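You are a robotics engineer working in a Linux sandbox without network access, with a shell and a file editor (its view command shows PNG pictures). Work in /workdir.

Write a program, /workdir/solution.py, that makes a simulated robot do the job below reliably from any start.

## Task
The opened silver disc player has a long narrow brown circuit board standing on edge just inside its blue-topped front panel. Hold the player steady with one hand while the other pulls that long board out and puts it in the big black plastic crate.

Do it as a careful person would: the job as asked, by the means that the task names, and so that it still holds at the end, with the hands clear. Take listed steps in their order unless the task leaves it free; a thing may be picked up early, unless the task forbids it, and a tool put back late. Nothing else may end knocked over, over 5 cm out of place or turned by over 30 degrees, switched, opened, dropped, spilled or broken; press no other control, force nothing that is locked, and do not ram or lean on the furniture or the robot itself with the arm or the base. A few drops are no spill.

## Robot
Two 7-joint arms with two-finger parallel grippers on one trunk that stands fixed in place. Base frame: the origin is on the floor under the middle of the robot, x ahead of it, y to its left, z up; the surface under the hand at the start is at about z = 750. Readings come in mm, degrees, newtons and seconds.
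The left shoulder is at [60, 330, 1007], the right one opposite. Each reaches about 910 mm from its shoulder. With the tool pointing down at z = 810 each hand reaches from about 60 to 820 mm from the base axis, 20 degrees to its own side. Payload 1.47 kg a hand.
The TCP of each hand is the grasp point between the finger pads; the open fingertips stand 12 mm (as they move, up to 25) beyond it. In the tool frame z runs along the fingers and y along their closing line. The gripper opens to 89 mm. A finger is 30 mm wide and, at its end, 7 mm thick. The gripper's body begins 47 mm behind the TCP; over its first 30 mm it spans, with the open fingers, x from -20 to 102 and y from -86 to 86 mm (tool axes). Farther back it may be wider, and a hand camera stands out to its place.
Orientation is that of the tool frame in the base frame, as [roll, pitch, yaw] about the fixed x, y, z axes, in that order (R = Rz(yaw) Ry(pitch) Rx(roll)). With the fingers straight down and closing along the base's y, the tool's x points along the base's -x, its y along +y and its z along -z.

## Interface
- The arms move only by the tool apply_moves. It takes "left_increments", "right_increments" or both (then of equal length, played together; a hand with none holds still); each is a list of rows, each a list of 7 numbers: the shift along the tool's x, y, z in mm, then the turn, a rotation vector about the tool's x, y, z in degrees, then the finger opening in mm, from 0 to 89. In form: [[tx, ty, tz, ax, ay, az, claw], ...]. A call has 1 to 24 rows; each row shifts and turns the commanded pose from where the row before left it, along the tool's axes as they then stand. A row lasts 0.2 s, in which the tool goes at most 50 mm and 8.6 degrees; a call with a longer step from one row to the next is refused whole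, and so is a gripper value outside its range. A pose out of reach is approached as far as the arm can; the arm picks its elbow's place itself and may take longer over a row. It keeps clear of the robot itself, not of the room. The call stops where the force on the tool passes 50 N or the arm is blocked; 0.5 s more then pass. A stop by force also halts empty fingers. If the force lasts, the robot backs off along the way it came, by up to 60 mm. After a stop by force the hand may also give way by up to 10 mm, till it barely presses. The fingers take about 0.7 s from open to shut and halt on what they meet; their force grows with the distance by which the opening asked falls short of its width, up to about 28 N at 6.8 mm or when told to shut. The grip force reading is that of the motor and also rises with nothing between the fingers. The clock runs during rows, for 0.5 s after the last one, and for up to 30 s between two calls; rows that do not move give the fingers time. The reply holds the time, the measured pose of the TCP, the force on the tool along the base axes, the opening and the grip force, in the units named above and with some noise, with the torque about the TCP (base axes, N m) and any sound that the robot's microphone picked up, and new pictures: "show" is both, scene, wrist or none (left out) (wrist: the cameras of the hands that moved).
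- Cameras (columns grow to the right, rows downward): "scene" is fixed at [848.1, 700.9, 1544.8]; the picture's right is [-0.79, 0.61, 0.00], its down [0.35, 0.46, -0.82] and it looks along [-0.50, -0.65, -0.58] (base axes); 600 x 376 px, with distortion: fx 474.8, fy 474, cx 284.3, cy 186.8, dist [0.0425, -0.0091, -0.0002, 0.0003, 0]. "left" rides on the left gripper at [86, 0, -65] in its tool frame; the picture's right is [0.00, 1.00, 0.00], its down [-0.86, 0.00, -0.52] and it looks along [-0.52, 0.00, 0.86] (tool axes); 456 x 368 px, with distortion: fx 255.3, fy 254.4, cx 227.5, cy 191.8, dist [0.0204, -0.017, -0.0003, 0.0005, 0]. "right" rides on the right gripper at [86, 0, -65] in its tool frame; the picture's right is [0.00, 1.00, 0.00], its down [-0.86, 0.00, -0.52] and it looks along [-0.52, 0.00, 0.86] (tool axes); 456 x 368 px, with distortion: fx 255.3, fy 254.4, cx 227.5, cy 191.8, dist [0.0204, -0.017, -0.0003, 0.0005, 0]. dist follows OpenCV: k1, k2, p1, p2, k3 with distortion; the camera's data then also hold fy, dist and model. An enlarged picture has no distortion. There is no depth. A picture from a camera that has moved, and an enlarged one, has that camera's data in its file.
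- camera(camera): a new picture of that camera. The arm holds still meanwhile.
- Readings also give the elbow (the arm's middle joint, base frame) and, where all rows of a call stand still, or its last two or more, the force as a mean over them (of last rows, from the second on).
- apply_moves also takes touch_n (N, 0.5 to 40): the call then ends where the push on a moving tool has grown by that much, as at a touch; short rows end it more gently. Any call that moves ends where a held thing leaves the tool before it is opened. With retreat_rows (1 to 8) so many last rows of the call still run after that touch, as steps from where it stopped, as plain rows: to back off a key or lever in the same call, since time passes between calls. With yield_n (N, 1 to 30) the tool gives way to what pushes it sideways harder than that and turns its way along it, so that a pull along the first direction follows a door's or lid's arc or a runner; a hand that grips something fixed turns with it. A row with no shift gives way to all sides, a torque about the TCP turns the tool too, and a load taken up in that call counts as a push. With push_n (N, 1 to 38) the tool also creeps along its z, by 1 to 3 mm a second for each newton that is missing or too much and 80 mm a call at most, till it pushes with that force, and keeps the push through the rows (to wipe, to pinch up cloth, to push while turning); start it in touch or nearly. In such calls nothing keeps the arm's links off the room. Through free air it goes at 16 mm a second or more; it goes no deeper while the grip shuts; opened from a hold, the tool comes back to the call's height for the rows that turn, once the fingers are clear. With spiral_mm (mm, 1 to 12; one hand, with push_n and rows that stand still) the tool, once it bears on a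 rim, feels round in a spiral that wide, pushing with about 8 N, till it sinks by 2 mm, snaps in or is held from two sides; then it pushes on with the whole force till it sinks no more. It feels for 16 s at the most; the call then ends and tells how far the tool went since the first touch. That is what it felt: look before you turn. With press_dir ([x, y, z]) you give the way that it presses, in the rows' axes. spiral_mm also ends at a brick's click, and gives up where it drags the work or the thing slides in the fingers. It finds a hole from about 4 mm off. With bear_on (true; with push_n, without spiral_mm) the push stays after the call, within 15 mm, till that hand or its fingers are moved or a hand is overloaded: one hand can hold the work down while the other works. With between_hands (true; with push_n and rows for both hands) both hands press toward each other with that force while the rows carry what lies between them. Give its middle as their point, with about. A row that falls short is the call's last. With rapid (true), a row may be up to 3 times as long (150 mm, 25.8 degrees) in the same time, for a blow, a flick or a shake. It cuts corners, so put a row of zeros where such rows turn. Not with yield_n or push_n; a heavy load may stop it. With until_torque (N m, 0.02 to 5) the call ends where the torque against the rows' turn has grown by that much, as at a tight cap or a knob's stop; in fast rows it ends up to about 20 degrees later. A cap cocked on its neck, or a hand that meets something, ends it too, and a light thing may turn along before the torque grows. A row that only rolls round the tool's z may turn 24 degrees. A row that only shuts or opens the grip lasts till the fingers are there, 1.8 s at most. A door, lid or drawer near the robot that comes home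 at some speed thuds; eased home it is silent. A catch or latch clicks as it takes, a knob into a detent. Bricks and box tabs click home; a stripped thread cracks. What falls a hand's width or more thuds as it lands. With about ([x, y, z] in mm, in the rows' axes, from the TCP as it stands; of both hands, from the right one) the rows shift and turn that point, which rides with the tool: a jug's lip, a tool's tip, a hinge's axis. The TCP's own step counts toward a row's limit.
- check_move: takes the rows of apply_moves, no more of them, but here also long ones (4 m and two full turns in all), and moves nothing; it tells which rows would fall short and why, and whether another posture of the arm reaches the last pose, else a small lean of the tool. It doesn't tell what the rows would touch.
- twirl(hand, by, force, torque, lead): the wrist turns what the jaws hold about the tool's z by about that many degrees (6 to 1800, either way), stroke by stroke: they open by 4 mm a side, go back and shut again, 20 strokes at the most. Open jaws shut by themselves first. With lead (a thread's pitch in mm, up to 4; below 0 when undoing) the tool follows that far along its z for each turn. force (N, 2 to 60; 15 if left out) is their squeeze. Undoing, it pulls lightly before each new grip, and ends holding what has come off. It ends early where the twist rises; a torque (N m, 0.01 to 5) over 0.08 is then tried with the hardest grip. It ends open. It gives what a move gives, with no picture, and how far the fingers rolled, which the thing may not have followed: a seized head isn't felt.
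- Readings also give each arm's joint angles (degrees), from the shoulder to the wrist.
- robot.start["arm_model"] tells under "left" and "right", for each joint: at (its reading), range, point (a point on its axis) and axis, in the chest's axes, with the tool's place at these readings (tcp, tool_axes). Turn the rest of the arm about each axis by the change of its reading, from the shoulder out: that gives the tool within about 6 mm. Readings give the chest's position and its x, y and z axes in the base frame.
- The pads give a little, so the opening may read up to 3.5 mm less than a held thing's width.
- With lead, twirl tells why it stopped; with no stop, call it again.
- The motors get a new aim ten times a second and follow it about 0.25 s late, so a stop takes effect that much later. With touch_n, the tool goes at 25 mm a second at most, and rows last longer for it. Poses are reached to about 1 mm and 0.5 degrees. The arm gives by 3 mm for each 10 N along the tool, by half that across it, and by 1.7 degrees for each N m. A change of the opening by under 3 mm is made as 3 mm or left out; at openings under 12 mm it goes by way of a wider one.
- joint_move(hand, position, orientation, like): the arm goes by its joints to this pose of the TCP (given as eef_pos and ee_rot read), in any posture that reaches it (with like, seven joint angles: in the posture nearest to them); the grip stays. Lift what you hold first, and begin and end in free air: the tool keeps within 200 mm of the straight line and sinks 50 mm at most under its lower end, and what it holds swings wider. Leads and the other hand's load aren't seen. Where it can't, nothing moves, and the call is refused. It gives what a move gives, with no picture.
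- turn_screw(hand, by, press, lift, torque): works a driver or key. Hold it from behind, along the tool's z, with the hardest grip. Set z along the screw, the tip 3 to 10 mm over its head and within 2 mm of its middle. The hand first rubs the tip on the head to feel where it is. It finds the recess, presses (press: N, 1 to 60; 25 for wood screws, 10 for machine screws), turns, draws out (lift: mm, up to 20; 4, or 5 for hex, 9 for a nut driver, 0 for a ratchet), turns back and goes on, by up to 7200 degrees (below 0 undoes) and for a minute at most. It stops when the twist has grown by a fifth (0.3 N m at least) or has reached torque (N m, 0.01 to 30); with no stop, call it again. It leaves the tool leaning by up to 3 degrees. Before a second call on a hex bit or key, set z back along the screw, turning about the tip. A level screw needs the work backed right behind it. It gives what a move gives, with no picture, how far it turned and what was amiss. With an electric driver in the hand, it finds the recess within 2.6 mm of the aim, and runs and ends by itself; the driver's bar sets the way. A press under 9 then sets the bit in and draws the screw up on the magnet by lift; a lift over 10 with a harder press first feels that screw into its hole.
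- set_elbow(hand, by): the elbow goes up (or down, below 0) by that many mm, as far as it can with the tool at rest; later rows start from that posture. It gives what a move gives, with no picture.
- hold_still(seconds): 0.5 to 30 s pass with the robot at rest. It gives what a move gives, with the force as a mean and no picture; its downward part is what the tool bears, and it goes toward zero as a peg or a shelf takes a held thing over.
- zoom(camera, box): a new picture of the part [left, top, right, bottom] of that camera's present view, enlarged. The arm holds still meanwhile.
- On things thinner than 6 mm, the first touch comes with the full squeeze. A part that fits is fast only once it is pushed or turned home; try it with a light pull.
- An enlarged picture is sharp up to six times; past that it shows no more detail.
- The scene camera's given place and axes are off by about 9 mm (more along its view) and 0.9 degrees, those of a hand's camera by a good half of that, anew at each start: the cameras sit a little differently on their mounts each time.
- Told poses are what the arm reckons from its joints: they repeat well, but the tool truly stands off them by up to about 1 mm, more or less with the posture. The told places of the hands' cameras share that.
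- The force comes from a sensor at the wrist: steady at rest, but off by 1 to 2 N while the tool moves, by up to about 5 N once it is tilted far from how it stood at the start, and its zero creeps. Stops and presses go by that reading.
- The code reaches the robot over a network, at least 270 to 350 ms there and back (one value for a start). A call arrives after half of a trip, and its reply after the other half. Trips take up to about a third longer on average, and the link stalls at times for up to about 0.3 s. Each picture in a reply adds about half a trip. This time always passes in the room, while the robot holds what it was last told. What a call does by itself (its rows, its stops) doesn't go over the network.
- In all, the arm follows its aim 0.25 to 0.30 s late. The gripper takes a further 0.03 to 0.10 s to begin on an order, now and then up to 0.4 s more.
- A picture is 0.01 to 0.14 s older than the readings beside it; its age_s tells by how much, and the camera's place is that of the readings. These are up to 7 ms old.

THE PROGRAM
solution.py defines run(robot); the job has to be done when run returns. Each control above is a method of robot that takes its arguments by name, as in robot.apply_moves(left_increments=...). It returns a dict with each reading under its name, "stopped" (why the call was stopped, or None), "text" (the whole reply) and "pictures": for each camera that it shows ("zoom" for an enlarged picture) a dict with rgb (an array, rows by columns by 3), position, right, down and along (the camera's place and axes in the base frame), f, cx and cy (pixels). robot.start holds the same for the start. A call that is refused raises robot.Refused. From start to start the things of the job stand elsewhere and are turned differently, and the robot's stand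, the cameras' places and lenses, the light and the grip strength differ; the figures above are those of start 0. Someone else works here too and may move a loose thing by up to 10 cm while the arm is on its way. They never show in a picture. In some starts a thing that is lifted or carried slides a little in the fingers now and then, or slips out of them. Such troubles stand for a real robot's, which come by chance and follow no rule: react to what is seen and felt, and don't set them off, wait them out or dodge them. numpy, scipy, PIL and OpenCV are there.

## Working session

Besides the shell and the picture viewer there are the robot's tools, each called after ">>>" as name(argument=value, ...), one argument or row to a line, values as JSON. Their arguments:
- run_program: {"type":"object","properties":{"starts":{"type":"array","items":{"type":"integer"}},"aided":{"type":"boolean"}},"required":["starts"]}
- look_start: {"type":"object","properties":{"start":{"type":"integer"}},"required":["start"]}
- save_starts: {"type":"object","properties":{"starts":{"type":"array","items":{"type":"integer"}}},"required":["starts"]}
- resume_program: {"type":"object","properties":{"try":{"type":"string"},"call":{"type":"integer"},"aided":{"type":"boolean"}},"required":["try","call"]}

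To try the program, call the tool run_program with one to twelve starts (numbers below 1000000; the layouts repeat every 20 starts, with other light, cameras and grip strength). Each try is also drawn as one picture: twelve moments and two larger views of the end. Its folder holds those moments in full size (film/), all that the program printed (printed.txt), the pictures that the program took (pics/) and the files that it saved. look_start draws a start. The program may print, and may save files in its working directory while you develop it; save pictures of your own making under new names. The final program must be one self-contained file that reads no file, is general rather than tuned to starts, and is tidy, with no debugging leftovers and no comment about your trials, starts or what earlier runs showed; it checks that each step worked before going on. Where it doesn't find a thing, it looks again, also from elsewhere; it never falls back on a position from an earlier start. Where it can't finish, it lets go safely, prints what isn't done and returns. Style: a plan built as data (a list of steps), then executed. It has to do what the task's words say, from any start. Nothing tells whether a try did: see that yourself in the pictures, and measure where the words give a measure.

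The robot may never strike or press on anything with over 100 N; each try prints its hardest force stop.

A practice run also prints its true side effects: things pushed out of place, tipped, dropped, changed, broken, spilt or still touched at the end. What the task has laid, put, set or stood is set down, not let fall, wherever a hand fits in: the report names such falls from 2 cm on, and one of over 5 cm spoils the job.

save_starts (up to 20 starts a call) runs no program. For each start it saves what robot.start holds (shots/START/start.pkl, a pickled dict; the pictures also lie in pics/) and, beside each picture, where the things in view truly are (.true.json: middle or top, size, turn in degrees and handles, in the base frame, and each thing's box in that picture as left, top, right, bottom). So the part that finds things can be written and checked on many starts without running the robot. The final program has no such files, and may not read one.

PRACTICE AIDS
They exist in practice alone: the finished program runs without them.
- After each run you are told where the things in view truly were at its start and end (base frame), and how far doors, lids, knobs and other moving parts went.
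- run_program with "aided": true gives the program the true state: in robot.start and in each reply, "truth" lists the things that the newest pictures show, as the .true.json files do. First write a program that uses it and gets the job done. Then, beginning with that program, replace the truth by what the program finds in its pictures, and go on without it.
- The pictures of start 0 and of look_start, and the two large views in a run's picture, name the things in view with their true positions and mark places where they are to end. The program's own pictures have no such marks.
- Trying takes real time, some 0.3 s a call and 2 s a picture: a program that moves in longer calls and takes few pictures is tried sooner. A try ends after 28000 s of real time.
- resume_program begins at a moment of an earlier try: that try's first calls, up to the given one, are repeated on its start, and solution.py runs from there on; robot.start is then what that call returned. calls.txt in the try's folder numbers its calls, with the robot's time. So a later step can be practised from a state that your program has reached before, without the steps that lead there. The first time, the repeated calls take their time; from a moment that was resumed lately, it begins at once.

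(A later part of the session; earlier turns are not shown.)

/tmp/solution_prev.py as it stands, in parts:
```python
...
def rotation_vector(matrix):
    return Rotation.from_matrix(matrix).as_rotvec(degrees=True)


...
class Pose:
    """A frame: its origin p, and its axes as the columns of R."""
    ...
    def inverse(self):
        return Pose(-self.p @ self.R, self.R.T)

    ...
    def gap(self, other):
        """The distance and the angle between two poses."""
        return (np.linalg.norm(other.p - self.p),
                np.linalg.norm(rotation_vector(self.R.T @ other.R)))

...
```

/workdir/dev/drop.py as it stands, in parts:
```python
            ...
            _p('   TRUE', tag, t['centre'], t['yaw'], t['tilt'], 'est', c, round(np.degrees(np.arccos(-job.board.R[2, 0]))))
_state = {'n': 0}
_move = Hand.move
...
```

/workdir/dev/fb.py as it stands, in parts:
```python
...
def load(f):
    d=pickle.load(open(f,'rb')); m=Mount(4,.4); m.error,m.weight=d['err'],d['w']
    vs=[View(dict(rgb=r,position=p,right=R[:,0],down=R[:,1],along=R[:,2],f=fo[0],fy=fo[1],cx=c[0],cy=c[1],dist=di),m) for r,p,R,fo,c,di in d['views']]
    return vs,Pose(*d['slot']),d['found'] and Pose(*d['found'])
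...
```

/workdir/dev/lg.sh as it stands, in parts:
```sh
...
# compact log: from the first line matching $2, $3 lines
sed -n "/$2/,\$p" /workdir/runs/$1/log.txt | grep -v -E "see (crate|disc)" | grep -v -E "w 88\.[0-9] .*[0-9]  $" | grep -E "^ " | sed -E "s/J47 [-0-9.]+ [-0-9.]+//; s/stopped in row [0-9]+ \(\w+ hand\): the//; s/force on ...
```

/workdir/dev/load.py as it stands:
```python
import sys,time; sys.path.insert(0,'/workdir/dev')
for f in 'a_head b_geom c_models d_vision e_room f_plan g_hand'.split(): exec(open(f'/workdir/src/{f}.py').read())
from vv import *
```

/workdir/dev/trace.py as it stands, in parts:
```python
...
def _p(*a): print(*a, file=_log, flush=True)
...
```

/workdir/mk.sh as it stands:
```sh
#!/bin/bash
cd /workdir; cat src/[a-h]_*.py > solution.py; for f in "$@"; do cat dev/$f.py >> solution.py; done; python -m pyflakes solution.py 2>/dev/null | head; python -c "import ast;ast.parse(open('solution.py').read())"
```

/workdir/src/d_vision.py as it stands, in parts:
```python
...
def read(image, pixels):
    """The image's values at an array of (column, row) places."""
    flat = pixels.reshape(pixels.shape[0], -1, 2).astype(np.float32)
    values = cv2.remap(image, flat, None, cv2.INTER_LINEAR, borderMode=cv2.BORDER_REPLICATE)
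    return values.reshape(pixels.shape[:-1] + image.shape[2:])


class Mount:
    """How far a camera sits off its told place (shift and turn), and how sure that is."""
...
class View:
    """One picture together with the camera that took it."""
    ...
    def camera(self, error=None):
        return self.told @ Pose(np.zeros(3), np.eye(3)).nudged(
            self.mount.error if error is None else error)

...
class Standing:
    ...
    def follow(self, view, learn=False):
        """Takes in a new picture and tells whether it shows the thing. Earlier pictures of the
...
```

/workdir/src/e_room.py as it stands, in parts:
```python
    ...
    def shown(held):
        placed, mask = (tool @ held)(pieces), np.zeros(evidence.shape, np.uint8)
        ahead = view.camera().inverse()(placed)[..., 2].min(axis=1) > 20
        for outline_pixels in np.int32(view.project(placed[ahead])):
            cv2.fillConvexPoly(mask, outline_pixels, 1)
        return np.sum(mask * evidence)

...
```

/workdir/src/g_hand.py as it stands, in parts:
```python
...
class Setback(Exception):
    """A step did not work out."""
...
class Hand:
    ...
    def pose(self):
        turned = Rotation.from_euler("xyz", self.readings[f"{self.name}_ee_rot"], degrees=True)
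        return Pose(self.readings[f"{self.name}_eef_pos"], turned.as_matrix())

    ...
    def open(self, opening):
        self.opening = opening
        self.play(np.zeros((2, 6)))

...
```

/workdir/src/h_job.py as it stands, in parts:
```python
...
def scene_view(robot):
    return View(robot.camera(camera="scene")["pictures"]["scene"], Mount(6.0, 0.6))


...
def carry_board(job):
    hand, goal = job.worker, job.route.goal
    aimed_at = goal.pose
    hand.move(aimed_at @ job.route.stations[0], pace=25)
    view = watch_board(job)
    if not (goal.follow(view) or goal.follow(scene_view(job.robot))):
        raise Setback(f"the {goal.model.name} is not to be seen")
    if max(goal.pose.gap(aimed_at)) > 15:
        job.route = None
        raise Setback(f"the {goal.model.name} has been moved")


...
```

View /workdir/runs/027_start5/film.png

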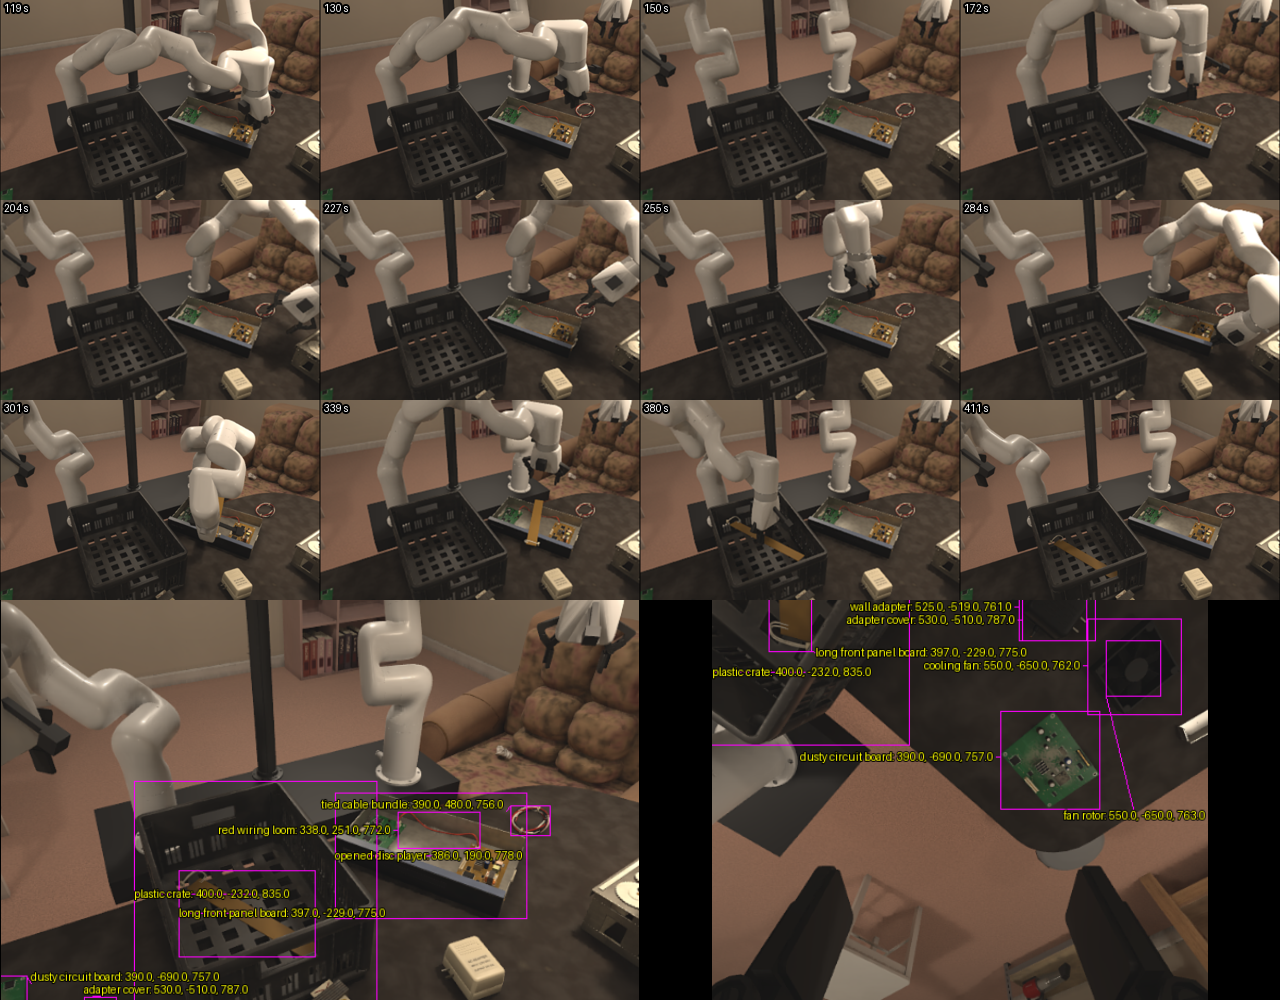

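```bash
cd /workdir && grep -n -E "see disc|heard|^[a-z]" runs/027_start5/log.txt | cut -c1-170 | head -90; ls runs/027_start5/film runs/027_start5/pics | head -80; grep -h "heard" runs/02[2-5]_*/log.txt | sed -E 's/J47.*\[.heard/[heard/' | cut -c1-150 | head -30
```

```text
5:   see disc player True (array([393.9, 195.3, 749.8]), 124.5) 1 
6:   see disc player False (array([393.9, 195.3, 749.8]), 124.5) 1 
7:   see disc player True (array([382.7, 187.8, 749.9]), 124.3) 2 
17:   see disc player True (array([387.4, 191.1, 750.4]), 124.7) 3 
19:find the board again
23:   see disc player True (array([383.5, 188.2, 749.9]), 124.2) 4 
27:move the hands clear
30:see the board in the crate
32:share the work between the hands
33:measure where the board is
36:   see disc player True (array([383.6, 187.9, 750.4]), 124.6) 5 
37:   see disc player True (array([383.1, 187.7, 750.5]), 124.5) 6 
38:grip the board
40:   see disc player True (array([383.1, 188.3, 750.2]), 124.3) 7 [-0.1 -1.5  6.4 -0.   0.7  0.5]
45:pull the board out
46:   215.1 l 4  [559.3 234.  816. ] [-148.7   21.1  119.8] F [-1.1 -0.1 -2. ] w 4.8 J47 101.0 103.8  ['heard: pop']
49:lift the board
52:let go
57:find the board again
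61:   see disc player True (array([383.1, 187.9, 749.8]), 124.4) 8 
65:move the hands clear
68:see the board in the crate
70:share the work between the hands
71:measure where the board is
74:   see disc player True (array([382.8, 188.1, 749.9]), 124.4) 9 
75:   see disc player True (array([382.8, 188.1, 749.7]), 124.4) 10 
76:grip the board
78:   see disc player True (array([383. , 188.1, 749.8]), 124.4) 11 [-0.2 -1.9  6.6 -0.   0.8  0.5]
83:pull the board out
89:lift the board
91:carry the board
93:   see disc player False (array([383. , 188.1, 749.8]), 124.4) 11 
94:   see disc player True (array([407.3, 184. , 750. ]), 124.5) 1 
96:choose a route
97:lift the board
99:carry the board
101:   see disc player False (array([407.3, 184. , 750. ]), 124.5) 1 
102:   see disc player True (array([402.3, 190.8, 749.9]), 124.5) 2 
103:set the board down
110:let go
112:find the board again
116:   see disc player True (array([385.6, 189.5, 750.1]), 124.1) 1 
120:move the hands clear
123:see the board in the crate
125:share the work between the hands
126:measure where the board is
129:   see disc player True (array([384.9, 190.2, 749.9]), 124.1) 2 
130:   see disc player True (array([385.7, 189. , 749.9]), 124.2) 3 
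131:grip the board
133:   see disc player True (array([385.8, 189.1, 749.9]), 124.1) 4 [ 0.7  1.6 -1.6  0.2 -0.3 -0. ]
138:pull the board out
142:lift the board
144:carry the board
147:set the board down
154:let go
156:find the board again
160:   see disc player False (array([385.8, 189.1, 749.9]), 124.1) 4 
164:move the hands clear
167:see the board in the crate
runs/027_start5/film:
00_119s.png
01_130s.png
02_150s.png
03_172s.png
04_204s.png
05_227s.png
06_255s.png
07_284s.png
08_301s.png
09_339s.png
10_380s.png
11_411s.png

runs/027_start5/pics:
076_scene.json
076_scene.png
077_left.json
077_left.png
078_right.json
078_right.png
083_right.json
083_right.png
087_left.json
087_left.png
091_right.json
091_right.png
093_right.json
093_right.png
095_right.json
095_right.png
096_right.json
096_right.png
102_left.json
102_left.png
104_left.json
104_left.png
107_left.json
107_left.png
122_left.json
122_left.png
124_left.json
124_left.png
126_left.json
126_left.png
127_left.json
127_left.png
133_left.json
133_left.png
135_left.json
135_left.png
138_left.json
138_left.png
149_left.json
149_left.png
151_left.json
151_left.png
152_scene.json
152_scene.png
154_left.json
154_left.png
156_left.json
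156_left.png
157_scene.json
157_scene.png
167_left.json
167_left.png
169_left.json
169_left.png
171_left.json
171_left.png
172_left.json
172_left.png
177_right.json
177_right.png
179_right.json
179_right.png
181_right.json
181_right.png
190_right.json
    75.4 r 4  [558.2 275.  822.4] [-179.8  -25.1   87.8] F [-0.6  0.2 -0.2] w 4.8 [heard: pop']
    82.8 r 2  [ 525.9  242.8 1032.7] [179.9 -24.7  88. ] F [-0.5 -0.2 -0.1] w 30.0 [heard: thud']
    76.8 r 4  [559.1 225.1 820.9] [180.  -24.9  87.7] F [ 0.1 -0.1 -0.4] w 4.7 [heard: pop']
    85.7 r 2  [ 546.   119.3 1032.4] [179.9 -25.1  85.4] F [ 0.2 -0.1  0.1] w 29.9 [heard: thud']
    75.2 r 4  [559.4 277.5 821.7] [179.8 -25.2  88.1] F [ 0.8 -0.6 -0.4] w 4.4 [heard: pop']
    80.2 r 2  [548.7 273.8 888.5] [179.9 -24.8  88.1] F [ 0.1 -0.3  0.6] w 29.9 [heard: thud']
    76.6 r 4  [559.  227.  822.7] [179.6 -25.   88.4] F [-0.1  0.2 -0.3] w 4.8 [heard: pop']
   148.4 r 12 {'yield_n': 1} [551.2 227.1 814.2] [-178.9  -25.    89. ] F [-0.2  0.1  1.4] w 4.8 [heard: pop']
   158.1 r 6  [548.7 226.5 997.9] [-179.1  -25.    89.1] F [ 0.2 -0.2 -0.3] w 0.0 [heard: thud']
    80.8 r 4  [558.5 279.2 816. ] [179.7 -24.7  88.6] F [ 0.3 -0.9 -1.1] w 4.4 [heard: pop']
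    76.8 r 4  [559.8 224.6 821. ] [179.3 -25.4  88.2] F [ 0.3  0.2 -1.2] w 4.8 [heard: pop']
    83.2 r 2  [556.4 226.8 963.2] [179.7 -25.   88. ] F [-0.1 -0.2  0. ] w 30.0 [heard: thud']
    76.3 r 4  [558.8 276.5 811.5] [179.5 -25.2  87.8] F [-0.3  0.2 -0.3] w 4.8 [heard: pop']
    85.4 r 2  [ 530.2  248.6 1027.9] [179.5 -25.   87.7] F [-0.4  0.2  0.1] w 30.0 [heard: thud']
    80.5 r 4  [559.1 225.6 818.4] [179.6 -25.2  87.8] F [ 0.2  0.5 -0.5] w 4.4 [heard: pop']
    90.6 r 2  [ 548.3  122.9 1029. ] [-178.3  -27.6   85.5] F [ 0.3 -0.4  0.2] w 29.9 [heard: thud']
    82.1 r 4  [558.6 226.1 817.4] [178.9 -25.6  88.6] F [ 0.3 -0.2 -0.5] w 4.8 [heard: pop']
    80.3 r 4  [558.7 278.6 811.3] [178.8 -25.2  88.3] F [ 0.2 -0.5 -0.2] w 4.7 [heard: pop']
```

```bash
cd /workdir && python -c "
from PIL import Image
n=['091_right','122_left','167_left','177_right']
im=[Image.open(f'runs/027_start5/pics/{k}.png').resize((684,552),Image.LANCZOS) for k in ['091_right','107_left','122_left','169_left']]
m=Image.new('RGB',(1368,1104))
for i,a in enumerate(im): m.paste(a,((i%2)*684,(i//2)*552))
m.save('dev/m.png')
"; cat runs/027_start5/pics/122_left.json | head -c 600; ls runs/022_start5; cat runs/022_start5/printed.txt
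```

```text
{"position": [419.1, 155.8, 1114.1], "right": [0.9995, 0.0301, -0.0011], "down": [0.0302, -0.9981, 0.0548], "along": [0.0005, -0.0548, -0.9985], "f": 255.3, "cx": 227.5, "cy": 191.8, "fy": 254.4, "dist": [0.0204, -0.017, -0.0003, 0.0005, 0], "model": "radial", "age_s": 0.135}calls.txt
fb1.pkl
fb2.pkl
fb3.pkl
fb4.pkl
fb5.pkl
fb6.pkl
film
film.png
log.txt
pics
printed.txt
solution.py
Could not pull the board out: the board has slipped out of the fingers.
Could not see that the board lies in the crate: the board is not in the crate.
Could not pull the board out: the board has slipped out of the fingers.
Could not see that the board lies in the crate: the board is not in the crate.
Could not carry the board: the board has slipped out of the fingers.
Could not see that the board lies in the crate: the board is not in the crate.
Could not grip the board: the fingers did not get the board.
Could not see that the board lies in the crate: the board is not in the crate.
Could not carry the board: the board has slipped out of the fingers.
Could not see that the board lies in the crate: the board is not in the crate.
Done: the board lies in the crate.
```

View /workdir/dev/m.png

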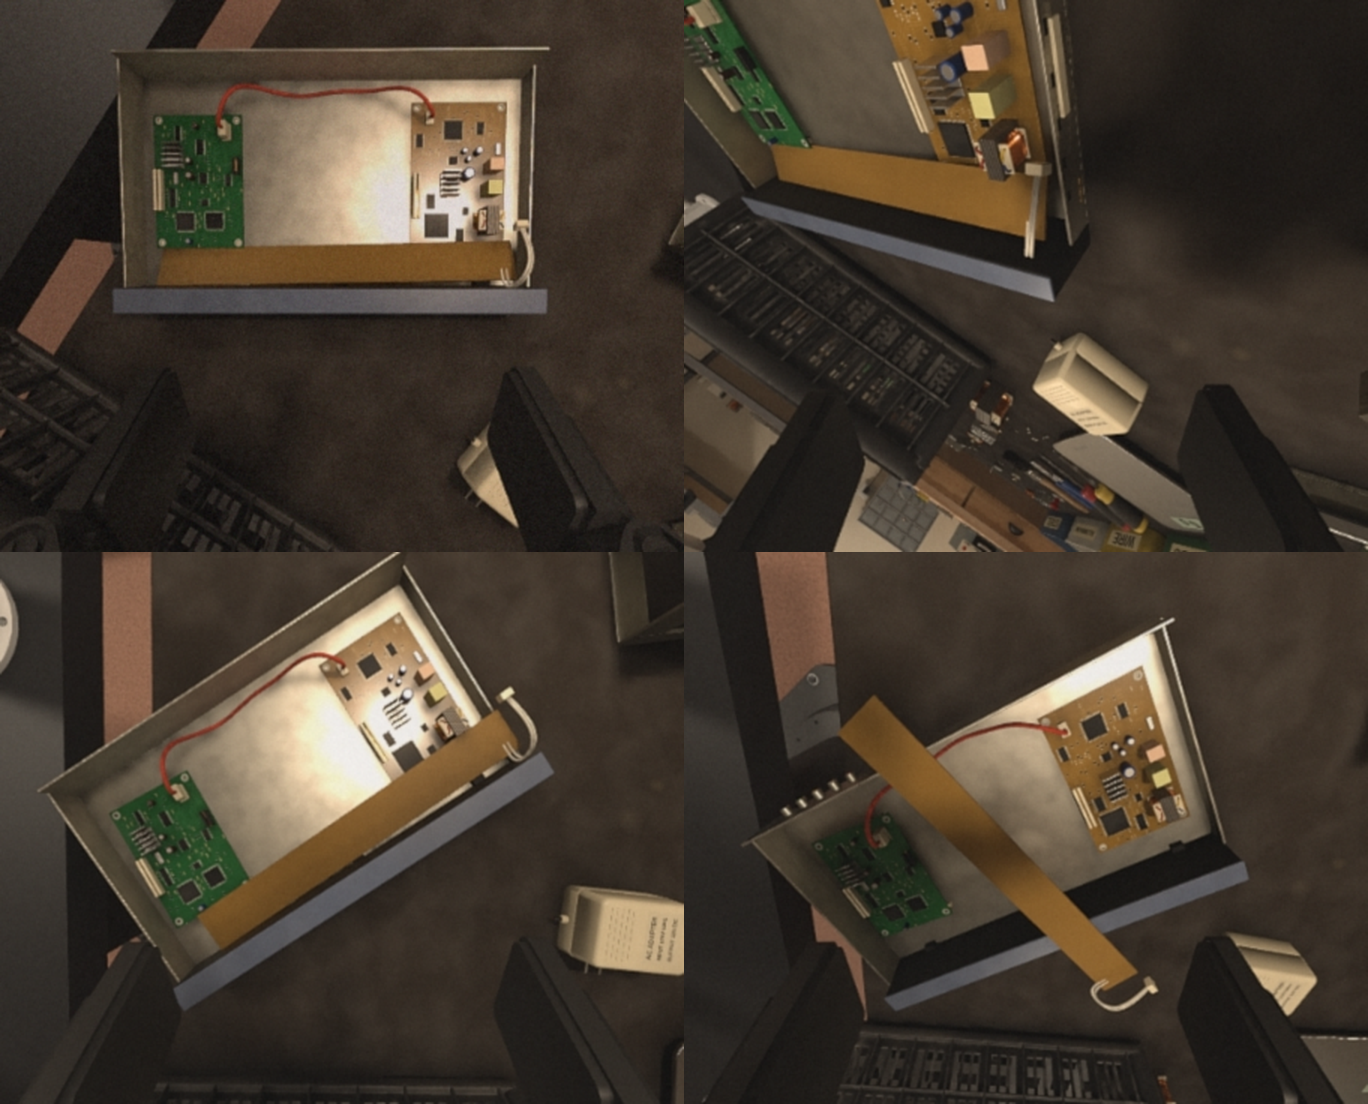

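```bash
cd /workdir && sed -n '104,126p;165,172p' runs/027_start5/calls.txt | cut -c1-110; cp solution.py /tmp/sol_keep.py; cat > solution.py <<'E'
def run(robot):
    for cam in ('left',):
        T = robot.camera(camera=cam).get('truth') or []
        for t in (T['things'] if isinstance(T, dict) else T):
            if any(k in t['name'] for k in ('board', 'loom', 'player')): print(t['name'], t['centre'], t['yaw'], t.get('tilt'))
E
```

```text
104 255.1 s camera
105 258.3 s apply_moves
106 258.7 s camera
107 269.9 s apply_moves
108 270.3 s camera
109 272.8 s apply_moves
110 275.5 s apply_moves
111 279.0 s apply_moves
112 280.7 s apply_moves
113 282.5 s apply_moves
114 284.1 s apply_moves
115 285.9 s apply_moves
116 288.4 s apply_moves
117 289.9 s apply_moves
118 290.2 s camera
119 293.9 s apply_moves
120 294.3 s camera
121 295.1 s camera
122 298.3 s apply_moves
123 298.6 s camera
124 300.1 s apply_moves
125 300.5 s camera
126 301.3 s camera
165 392.6 s apply_moves
166 396.9 s apply_moves
167 397.3 s camera
168 399.2 s apply_moves
169 399.6 s camera
170 403.1 s apply_moves
171 403.5 s camera
172 406.7 s camera
```

>>> resume_program(
  try="027_start5",
  call=167,
  aided=true,
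)

```text
start 5: the program crashed; ended at 401 s after 1 calls; force stops 1, the hardest at 52 N; side effects: front board was dropped, not set down; long front panel board was let fall 10 cm into its place; picture: runs/028_start5/film.png
truly, at the start (base frame, mm): opened disc player middle [384.0, 188.0, 778.0], turned 124.0 degrees; long front panel board middle [433.0, 130.0, 781.0], turned 124.0 degrees; plastic crate middle [400.0, -233.0, 835.0], turned 180.0 degrees; white loom plug middle [278.0, 177.0, 770.0], turned 124.0 degrees; red wiring loom middle [334.0, 249.0, 772.0]; green logic board middle [281.0, 126.0, 766.0], turned 124.0 degrees; power supply board middle [474.0, 260.0, 772.0], turned 124.0 degrees
truly, at the end (base frame, mm): opened disc player middle [383.0, 189.0, 778.0], turned 124.0 degrees; long front panel board middle [427.0, 142.0, 779.0], turned 130.0 degrees; plastic crate middle [400.0, -232.0, 835.0], turned -180.0 degrees; medium transformer middle [630.0, -180.0, 774.0], turned 105.0 degrees; tied cable bundle middle [390.0, 480.0, 756.0], turned 115.0 degrees; adapter cover middle [530.0, -510.0, 787.0], turned 102.0 degrees; red wiring loom middle [335.0, 249.0, 772.0]; power supply board middle [473.0, 261.0, 772.0], turned 124.0 degrees
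opened disc player [383.0, 189.0, 778.0] 124.0 0
long front panel board [427.0, 142.0, 779.0] 130.0 66
Traceback (most recent call last):
  File "solution.py", line 5, in run
    if any(k in t['name'] for k in ('board', 'loom', 'player')): print(t['name'], t['centre'], t['yaw'], t.get('tilt'))
                                                                                               ~^^^^^^^
KeyError: 'yaw'
```

```bash
cd /workdir && python - <<'E'
s=open('src/h_job.py').read()
s=s.replace("""    if not (goal.follow(view) or goal.follow(scene_view(job.robot))):
        raise Setback(f"the {goal.model.name} is not to be seen")
    if max(goal.pose.gap(aimed_at)) > 15:
        job.route = None
        raise Setback(f"the {goal.model.name} has been moved")
""","""    if goal is job.crate and not (goal.follow(view) or goal.follow(scene_view(job.robot))):
        raise Setback("the crate is not to be seen")
    if max(goal.pose.gap(aimed_at)) > 15:
        job.route = None
        raise Setback("the crate has been moved")
""")
open('src/h_job.py','w').write(s)
s=open('dev/drop.py').read()
s=s.replace("""_state = {'n': 0}""","""        elif any(k in t['name'] for k in ('logic', 'supply', 'disc pl')): _p('   T', t['name'][:8], t['centre'], t.get('yaw'), t.get('tilt'))
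_state = {'n': 0}""")
open('dev/drop.py','w').write(s)
E
./mk.sh trace drop seed res
```

```text
(no output)
```

>>> resume_program(
  try="022_start5",
  call=52,
  aided=true,
)

```text
start 5: the program ran to its end; ended at 365 s after 106 calls; force stops 0; side effects: disc player was pushed out of place; picture: runs/029_start5/film.png
truly, at the start (base frame, mm): opened disc player middle [384.0, 188.0, 778.0], turned 124.0 degrees; long front panel board middle [433.0, 130.0, 781.0], turned 124.0 degrees; plastic crate middle [400.0, -233.0, 835.0], turned 180.0 degrees; white loom plug middle [278.0, 177.0, 770.0], turned 124.0 degrees; red wiring loom middle [334.0, 249.0, 772.0]; green logic board middle [281.0, 126.0, 766.0], turned 124.0 degrees; power supply board middle [474.0, 260.0, 772.0], turned 124.0 degrees
truly, at the end (base frame, mm): opened disc player middle [338.0, 140.0, 778.0], turned 92.0 degrees; long front panel board middle [371.0, -240.0, 774.0], turned 97.0 degrees; plastic crate middle [400.0, -233.0, 835.0], turned 180.0 degrees; tied cable bundle middle [390.0, 480.0, 756.0], turned 115.0 degrees; adapter cover middle [530.0, -510.0, 787.0], turned 102.0 degrees; wall adapter middle [525.0, -519.0, 761.0], turned 102.0 degrees; dusty circuit board middle [390.0, -690.0, 757.0], turned 87.0 degrees; fan rotor middle [550.0, -650.0, 763.0], turned to 0.0 degrees (shut 0.0, open 360.0); cooling fan middle [550.0, -650.0, 762.0], turned 90.0 degrees
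truly, parts that move: fan rotor turns from 0 (shut) to 360 (open) degrees: 0 at the start, 0 to 0 on the way, 0 at the end
Could not prep: resumed.
Could not see the board in the crate: it lies elsewhere.
Could not set the board down: something is in the way.
Could not see the board in the crate: it lies elsewhere.
Done: the board lies in the crate.
```

```bash
cd /workdir && sed -n '/^grip the/,$p' runs/029_start5/log.txt | grep -v "see crate" | sed -E "s/J47 [-0-9.]+ [-0-9.]+//; s/stopped in row [0-9]+ \(\w+ hand\): the//; s/ +/ /g; s/\[ /[/g" | cut -c1-170 | head -70
```

```text
grip the board
 197.9 l 24 [596.2 294.5 907.9] [-147.1 18.8 122.1] F [-0.9 0.1 -1.7] w 88.8 
 see disc player True (array([383.1, 188.3, 750.3]), 124.3) 7 [-0.3 -1.4 6.2 -0. 0.8 0.5]
 200.6 l 3 [572.8 257.8 846.4] [-147.5 20.2 121.4] F [-1.1 0.3 -1.5] w 14.3 
 203.3 l 2 {'touch_n': 3} [558.7 234.7 810. ] [-148.2 20.3 121.2] F [-1. 0.1 -1.8] w 14.3 
 206.8 l 12 {'yield_n': 1} [559.2 234.4 809.7] [-148.7 21.1 119.1] F [-0.1 0. -1.6] w 4.8 
 grip left 120 [558.9 233.8 813.5] 14 disc player
pull the board out
 208.5 l 4 [559.2 235.4 815.2] [-148.8 20.9 119. ] F [-1. -0.2 -2.2] w 4.8 ['heard: pop']
 210.2 l 4 [559.3 235.5 821.8] [-148.9 20.9 118.8] F [-1.2 0.1 -2.4] w 4.8 
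 213.2 l 10 [558. 236.5 888.4] [-148.6 21.6 119.3] F [-1.1 0.1 -2.6] w 5.6 
lift the board
 214.7 l 3 [557.7 235.4 920. ] [-148.1 21.1 119.7] F [-2.4 -1.1 -3.4] w 5.6 
carry the board
 218.9 l 14 [499.1 55.4 894.3] [-143.7 -5.5 41.3] F [3. 2.6 1.2] w 4.8 
set the board down
 220.6 l 1 [495.2 55.1 876.8] [-143.8 -5. 41.2] F [0.5 1.4 -0.1] w 4.8 
 222.6 l 2 {'touch_n': 4} [497.9 55.5 862.8] [-144. -4.9 41.9] F [1.6 1.1 0. ] w 4.8 force on the tool changed by as much as w 
 !! Setback('something is in the way')
lift the board
 224.1 l 3 [496.7 54.7 894.8] [-144.1 -5.1 42.1] F [-1.1 1.3 -0.9] w 4.8 
carry the board
 225.8 l 1 [496.7 56.2 892.6] [-144. -5.1 42.2] F [-0.6 1.4 -0.7] w 4.8 
set the board down
 227.4 l 1 [496.8 54.2 878.1] [-143.9 -5. 41.5] F [-1.3 1.3 -0.5] w 4.8 
 229.0 l 2 {'touch_n': 4} [498. 56.7 861.8] [-143.8 -4.9 41.7] F [1.2 1.7 0.8] w 4.8 
 230.3 l 2 {'touch_n': 2.5} [497.8 55.3 861.4] [-143.8 -5. 41.5] F [0.6 1.2 0.2] w 4.8 force on the tool changed by as much as w 
 231.8 l 2 {'touch_n': 6} [496.9 56. 857.2] [-143.7 -4.8 41.6] F [-1.1 0.6 -1.2] w 4.8 force on the tool changed by as much as w 
 233.3 l 2 [496.4 55.3 857.8] [-143.6 -5.3 41.6] F [-0.9 1.4 -0.1] w 24.1 
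 235.0 l 4 [504.4 43.6 877.3] [-143.6 -5.2 41.5] F [-1. 1.8 -0.4] w 24.1 
 237.2 l 6 [489.6 53.4 990.7] [-143.7 -5.2 41.6] F [-1.2 1.6 -0.3] w 24.1 
let go
 238.4 r 1 [350.5 -519.8 1119.6] [179.9 -0.1 45.3] F [-0.2 -0.4 0.1] w 88.8 
find the board again
 241.9 l 13 [388.4 159.5 1016. ] [179.9 -28. 96.1] F [-0.2 1.4 0. ] w 88.8 
 244.2 l 4 [376.5 267.1 1005.2] [-179.8 -2.6 96. ] F [-0.1 0.2 -0.2] w 88.8 
 247.2 l 8 [425.7 225.3 1011.7] [-179.6 -9. 44.2] F [0.4 0.1 0.3] w 88.8 
 see disc player True (array([337.9, 139.9, 749.8]), 92.6) 1 
 board [328.3 68.8 771.3] in player [-70.6 12.8 21.5] x [0.69, -0.03, -0.72] y [0.02, 1.0, -0.02] [38, 35, 39]
 T opened d [338.0, 141.0, 778.0] 93.0 0
 TRUE [333.0, 79.0, 780.0] 93.0 41 est [331.4 77.1 778. ] 44
 T power su [452.0, 155.0, 772.0] 93.0 0
 T green lo [218.0, 142.0, 767.0] 84.0 0
move the hands clear
 254.5 l 14 [348.9 519.9 1119.5] [-179.9 -0.3 -45.1] F [0.1 0.1 -0.2] w 88.8 
 255.8 r 1 [350.4 -519.9 1119.6] [179.9 0. 45.4] F [-0.2 -0.2 0.3] w 88.8 
see the board in the crate
 !! Setback('it lies elsewhere')
share the work between the hands
hold the player
 263.4 l 10 [340.1 138. 1001.6] [-180. -20.8 -44.9] F [1. -0.2 -0.3] w 88.8 
 see disc player True (array([337.5, 140.4, 749.8]), 92.7) 2 
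 269.4 l 21 [459. 246.9 983.7] [180. 0.2 -177.4] F [0.3 -0.2 0. ] w 19.6 
 see disc player False (array([337.5, 140.4, 749.8]), 92.7) 2 
 272.6 l 7 [457.2 248. 842.7] [179.8 -0.1 -177.4] F [0.1 0.3 -0.1] w 19.6 
 275.5 l 2 {'touch_n': 4} [458. 245.8 792.9] [-179.7 -0.2 -177.2] F [0.6 -0.1 -0.1] w 19.6 
 279.2 l 12 {'yield_n': 1} [458. 246.3 793. ] [-179.8 -0.2 -177.5] F [0.4 0. -0.1] w 2.0 
 280.5 l 2 [458. 246.3 793. ] [-179.7 -0.2 -177.5] F [-3.6 1.2 8.4] w 2.0 
measure where the board is
 284.6 r 16 [327.5 82.4 991.9] [-179.9 -16. 92.3] F [-0.3 -0.1 0.6] w 88.8 
 289.0 r 15 [341.3 64.7 989.5] [-179.8 -15.9 -17.3] F [-0.3 0.1 0.6] w 88.8 
 see disc player True (array([337.3, 139.7, 749.9]), 92.6) 3 
 see disc player True (array([337.4, 138.9, 749.9]), 92.5) 4 
grip the board
 297.9 r 14 [458.7 41. 917.5] [179.1 -25.8 56.1] F [0.2 -0.1 -0.5] w 88.8 
 see disc player False (array([337.4, 138.9, 749.9]), 92.5) 4 [0. 0. 0. 0. 0. 0.]
 300.3 r 3 [479.2 68. 849.3] [179.1 -25.7 56.1] F [0. 0.5 -0.1] w 20.4 
 303.1 r 2 {'touch_n': 3} [488.7 84. 809. ] [179.1 -25.7 56.1] F [0. -0.2 0.6] w 20.4 
 306.8 r 12 {'yield_n': 1} [490.5 83.7 813.3] [-179.4 -25.1 56.8] F [0. -0.3 0.5] w 4.5 
 grip right 189 [489.5 83.4 808.9] 21 crate
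```

View /workdir/runs/029_start5/film.png

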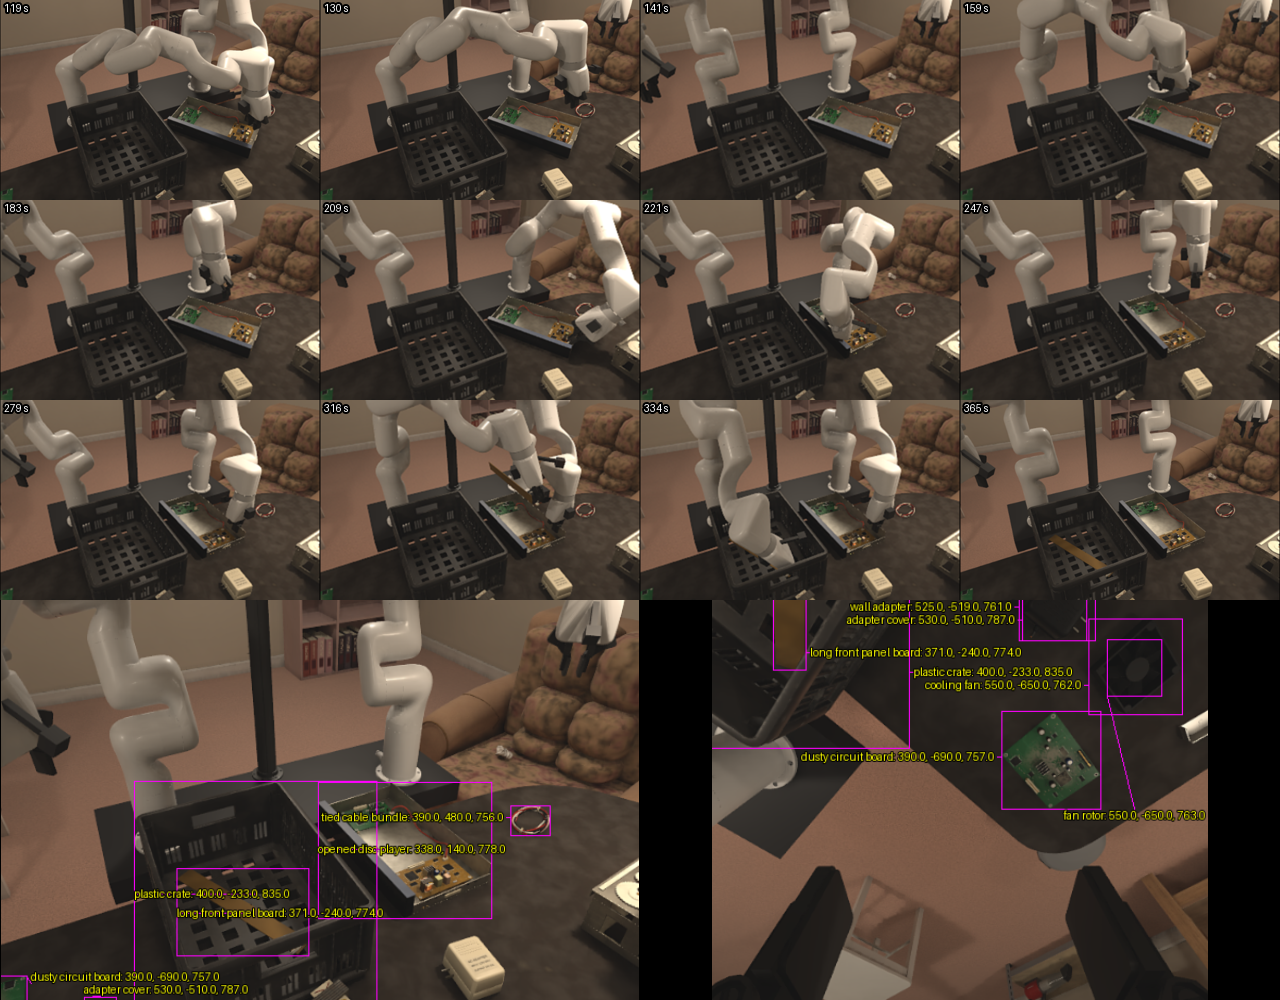

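```bash
cd /workdir && ls runs/029_start5/pics | grep png | tr '\n' ' '; grep -n -E "21[3-9]\.|22[0-9]\." runs/029_start5/calls.txt
```

```text
076_scene.png 077_left.png 078_right.png 083_right.png 087_left.png 090_right.png 093_right.png 095_right.png 096_right.png 102_left.png 104_left.png 107_left.png 116_left.png 118_left.png 123_left.png 125_left.png 136_left.png 138_left.png 141_left.png 142_left.png 147_left.png 149_left.png 156_right.png 158_right.png 161_right.png 170_right.png 172_right.png 185_right.png 188_right.png 190_right.png 191_right.png 88:88 213.2 s apply_moves
89:89 214.7 s apply_moves
90:90 215.0 s camera
91:91 218.9 s apply_moves
92:92 219.3 s camera
93:93 220.6 s apply_moves
94:94 222.6 s apply_moves
95:95 224.1 s apply_moves
96:96 224.4 s camera
97:97 225.8 s apply_moves
98:98 226.1 s camera
99:99 227.4 s apply_moves
100:100 229.0 s apply_moves
```

```bash
cd /workdir && python -c "
from PIL import Image
im=[Image.open(f'runs/{k}.png').resize((570,460),Image.LANCZOS) for k in ['029_start5/pics/116_left','029_start5/pics/118_left','027_start5/pics/149_left','027_start5/pics/151_left']]
m=Image.new('RGB',(1140,920))
for i,a in enumerate(im): m.paste(a,((i%2)*570,(i//2)*460))
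m.save('dev/m.png')
"
```

```text
(no output)
```

View /workdir/dev/m.png

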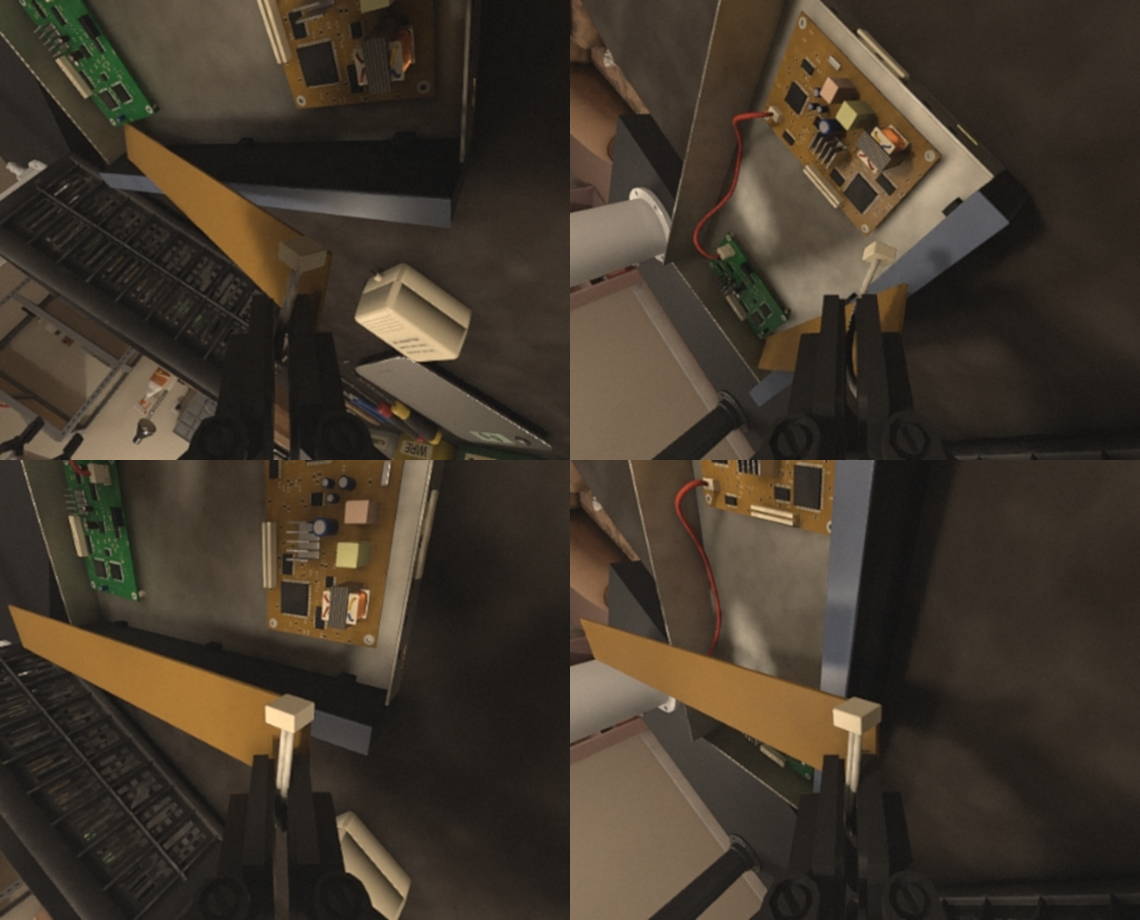

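```bash
cd /workdir && cat dev/t11.py; ls runs | tr '\n' ' '
```

```text
__name__='x'; exec(open('/workdir/dev/t8.py').read())
import json
def pv(f):
    j=json.load(open(f[:-4]+'.json')); j['rgb']=cv2.imread(f)[...,::-1]; v=View(j,Mount(.01,.01))
    cam=Pose([86,0,-65],np.column_stack([[0,1,0],[-.857,0,-.515],[-.515,0,.857]])); return v,v.told@cam.inverse()
P,C=lay(1); g=choose_grip([H['right']],P.pose@SLOT,P,C)[1]
src=open('/workdir/src/e_room.py').read(); src=src[src.index('def find_swing'):].replace("    return best if","    print([round(shown(x)) for x in (in_hand,best)],rotation_vector(best.R@in_hand.R.T)[1].round(),(best@in_hand.inverse())(15*Z)[2].round()-15,end=' ')\n    return best if"); exec(src)
ims=[]
for f in sys.argv[1:]:
    v,tool=pv(f'/workdir/runs/{f}.png'); t=time.time(); r=find_swing(v,tool,g.in_hand); print(f,r is not None,round(time.time()-t,2))
    im=gam(v.rgb,.7)
    for h,c in ((g.in_hand,(0,255,0)),(r,(255,0,0))):
        if h:
            for u in v.project((tool@h)(outline(BOARD)[0])): cv2.circle(im,tuple(np.int32(u+.5)),2,c,-1)
    ims.append(cv2.resize(im,(342,276)))
while len(ims)%4: ims.append(ims[0]*0)
cv2.imwrite('/workdir/dev/m.png',np.vstack([np.hstack(ims[i:i+4]) for i in range(0,len(ims),4)])[...,::-1])
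002_start0 003_start0 004_start8 005_start2 006_start0 006_start1 006_start3 006_start4 006_start5 006_start6 006_start7 006_start9 007_start4 008_start21 009_start10 009_start11 009_start12 009_start13 009_start14 009_start15 009_start16 009_start17 010_start14 010_start15 010_start17 010_start18 010_start19 010_start22 010_start23 010_start24 011_start17 011_start18 011_start24 012_start23 013_start14 013_start15 013_start17 013_start18 013_start25 013_start26 013_start27 013_start28 014_start14 014_start25 014_start28 015_start14 016_start14 017_start18 018_start18 019_start0 019_start2 020_start0 020_start1 020_start14 020_start18 021_start0 022_start2 022_start3 022_start4 022_start5 022_start6 022_start7 023_start3 024_start2 025_start2 025_start3 025_start5 025_start6 026_start5 027_start5 028_start5 029_start5 
```

```bash
cd /workdir && cat dev/t8.py | head -30 && cat >> dev/trace.py <<'E'
_fs2 = find_swing; _m = [0]
def find_swing(view, tool, in_hand):
    v = view; _m[0] += 1
    _pk.dump(dict(view=(v.rgb.astype('u1'), v.told.p, v.told.R, v.focal, v.centre, v.dist), err=v.mount.error, tool=(tool.p, tool.R), in_hand=(in_hand.p, in_hand.R)), open(f'sw{_m[0]}.pkl', 'wb'))
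    return _fs2(view, tool, in_hand)
E
cat > dev/t12.py <<'E'
import sys; sys.argv=sys.argv[:1]
__name__='x'; exec(open('/workdir/dev/t8.py').read())
import json, pickle
def pv(f,err):
    j=json.load(open(f[:-4]+'.json')); j['rgb']=cv2.imread(f)[...,::-1].copy(); m=Mount(.01,.01); m.error=np.array(err,float); v=View(j,m)
    cam=Pose([86,0,-65],np.column_stack([[0,1,0],[-.857,0,-.515],[-.515,0,.857]])); return v,v.told@cam.inverse()
def tp(p,r): return Pose(p,Rotation.from_euler('xyz',r,degrees=True).as_matrix())
cases=[]
for run,fb,p,r,pics,err in (('029_start5',1,[559.2,234.4,809.7],[-148.2,20.3,121.2],['116_left','118_left','123_left'],[-.3,-1.4,6.2,0,.8,.5]),('027_start5',2,[576.6,233,808.3],[-146.4,-3,123.5],['149_left','151_left'],[-.3,-1.4,6.2,0,.8,.5])):
    b=Pose(*pickle.load(open(f'/workdir/runs/{run}/fb{fb}.pkl','rb'))['found']); ih=tp(p,r).inverse()@b
    for k in pics: cases.append((run+k,*pv(f'/workdir/runs/{run}/pics/{k}.png',err),ih))
pickle.dump([(n,dict(view=(v.rgb.astype('u1'),v.told.p,v.told.R,v.focal,v.centre,v.dist),err=v.mount.error,tool=(t.p,t.R),in_hand=(h.p,h.R))) for n,v,t,h in cases],open('/workdir/dev/sw_cases.pkl','wb'))
src=open('/workdir/src/e_room.py').read(); src=src[src.index('def find_swing'):].replace("    return best if","    print([round(shown(x)) for x in (in_hand,best)],rotation_vector(best.R@in_hand.R.T).round(),end=' ')\n    return best if"); exec(src)
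for n,v,t,h in cases: print(n,find_swing(v,t,h) is not None)
E
python dev/t12.py; for r in 025_start2 025_start3 025_start5 025_start6; do echo $r; grep -n -E "swing|grip (left|right)" runs/$r/log.txt; done
```

```text
exec(open('/workdir/dev/load.py').read())
from types import SimpleNamespace as NS
np.set_printoptions(precision=0,suppress=True,linewidth=200)
st=pickle.load(open('/workdir/shots/0/start.pkl','rb'))
H={n:Hand(None,n,st) for n in('left','right')}
def stretch(h,pose):
    x,y,z=pose.backed(247).inverse()(h.shoulder); return round(np.hypot(np.hypot(x,y)-76,z))
def show(tag,hs,b,P,C):
    t=time.time(); c=choose_grip(hs,b,P,C)
    if c is None: print(tag,None,round(time.time()-t,1)); return
    h,g,r=c; S=[r.goal.pose@p for p in r.stations]; ib=g.in_hand.inverse()
    z=ib.R[:,2]; a=np.degrees(np.arctan2(z@LOOP_WAY,z@X)); x,y,zz=g.in_hand(LOOP).T; cv=np.minimum(15-abs(x),25-zz)
    info=f'loop tilt{a:.0f} bite{np.clip(cv,0,8).sum():.0f} bend{np.sqrt(np.linalg.eigvalsh(np.cov(x[cv>0],zz[cv>0]))[0]):.1f} roll{(g.pose@g.in_hand).gap(b)[1]:.0f}' if g.on_loop else f'edge at{ib.p[1]:.0f}'
    ev=np.vstack([g.in_hand(BOARD_SHAPE),fingers(g.opening),HAND_BODY]); L=S[-1]@g.in_hand
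    print(tag,h.name,f'm{g.merit:.0f}',info,f'op{g.opening:.0f} room{clearance(g.pose(fingers(g.opening)),(P.pose,PLAYER_BOXES),(b,SLAB_BOXES)):.1f} st{stretch(h,g.pose)} tw{h.twist(g.pose):.0f}','|','crate' if r.goal is C else 'PLAYER',f'tw{h.twist(S[-1]):.0f} st{stretch(h,S[0])} lean{np.degrees(np.arcsin(L.R[2,2]*.9999)):.0f}',min(round(clearance(p(ev),(C.pose,CRATE_BOXES))) for p in S),f'{time.time()-t:.0f}s')
def lay(k):
    c=((434,288),(384,188),(384,238))[k]
    return NS(pose=Pose([*c,750],turn(Z,124))),NS(pose=Pose([c[0]+16,c[1]-420.5,750],np.eye(3)))
def B(p,x,y):
    x=unit(np.array(x,float)); y=np.array(y,float); y=unit(y-x*(x@y)); return Pose(p,np.column_stack([x,y,np.cross(x,y)]))
CASES={'slot':SLOT,'17':B([-82,5,27],[.37,-.04,-.93],[0,1,-.04]),'46':B([-70,-4.1,17.2],[.73,0,-.69],[0,1,0]),'65':B([-66.9,-1.3,18.9],[.91,0,-.42],[-.02,1,-.04]),
'flatfront':B([-67,-36.2,18.3],[1,-.01,-.05],[.01,1,-.06]),'flat45':B([-45.2,-34.4,19.2],[.99,-.16,-.01],[.16,.99,-.06]),'propped':B([-143.6,55.8,46],[.51,-.84,.17],[.81,.54,.24]),
'diag':B([-22.1,31.5,38.3],[.87,.43,-.24],[-.41,.9,.12]),'table':B([-168.8,57.5,.9],[.99,-.12,-.01],[.12,.99,0]),'table2':B([-155.3,55.1,1],[.98,-.21,0],[.21,.98,0]),'byPanel':B([-130,10,1],[1,0,0],[0,1,0]),'wall':B([-52.8,24.1,39.8],[1,.02,-.04],[-.02,1,.01])}
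def job(a):
    import io,contextlib
    k,tag=a; P,C=lay(k); o=io.StringIO()
    with contextlib.redirect_stdout(o): show(f'L{k} {tag}',[H['right'],H['left']],P.pose@CASES[tag],P,C)
    return o.getvalue()
if __name__=='__main__':
    import multiprocessing as mp
[-2579, 168] [ 0. 46. -0.] 029_start5116_left False
[-5745, 0] [   0. -140.    0.] 029_start5118_left False
[-5717, 0] [   0. -140.    0.] 029_start5123_left False
[3917, 3917] [0. 0. 0.] 027_start5149_left False
[2782, 3349] [ 0. -4.  0.] 027_start5151_left False
025_start2
37:   grip right 166 [559.9 276.6 806.5] 14 crate
78:   grip right 190 [532.4 261.1 812.1] 20 crate
025_start3
37:   grip right 166 [560.  226.1 806.3] 14 crate
80:   grip right 369 [430.6  15.7 768.3] 45 crate
025_start5
37:   grip right 166 [558.4 226.4 806.1] 14 crate
78:   grip right 373 [429.3 166.4 795. ] 49 crate
119:   grip right 373 [430.2 167.1 794.7] 49 crate
126:   swing (np.float64(0.012430982501973522), np.float64(12.00000000000001))
133:   swing (np.float64(0.0699019956646327), np.float64(72.00000000000007))
025_start6
37:   grip right 166 [558.7 279.  805.8] 14 crate
78:   grip right 190 [540.1 269.  812.6] 20 crate
```

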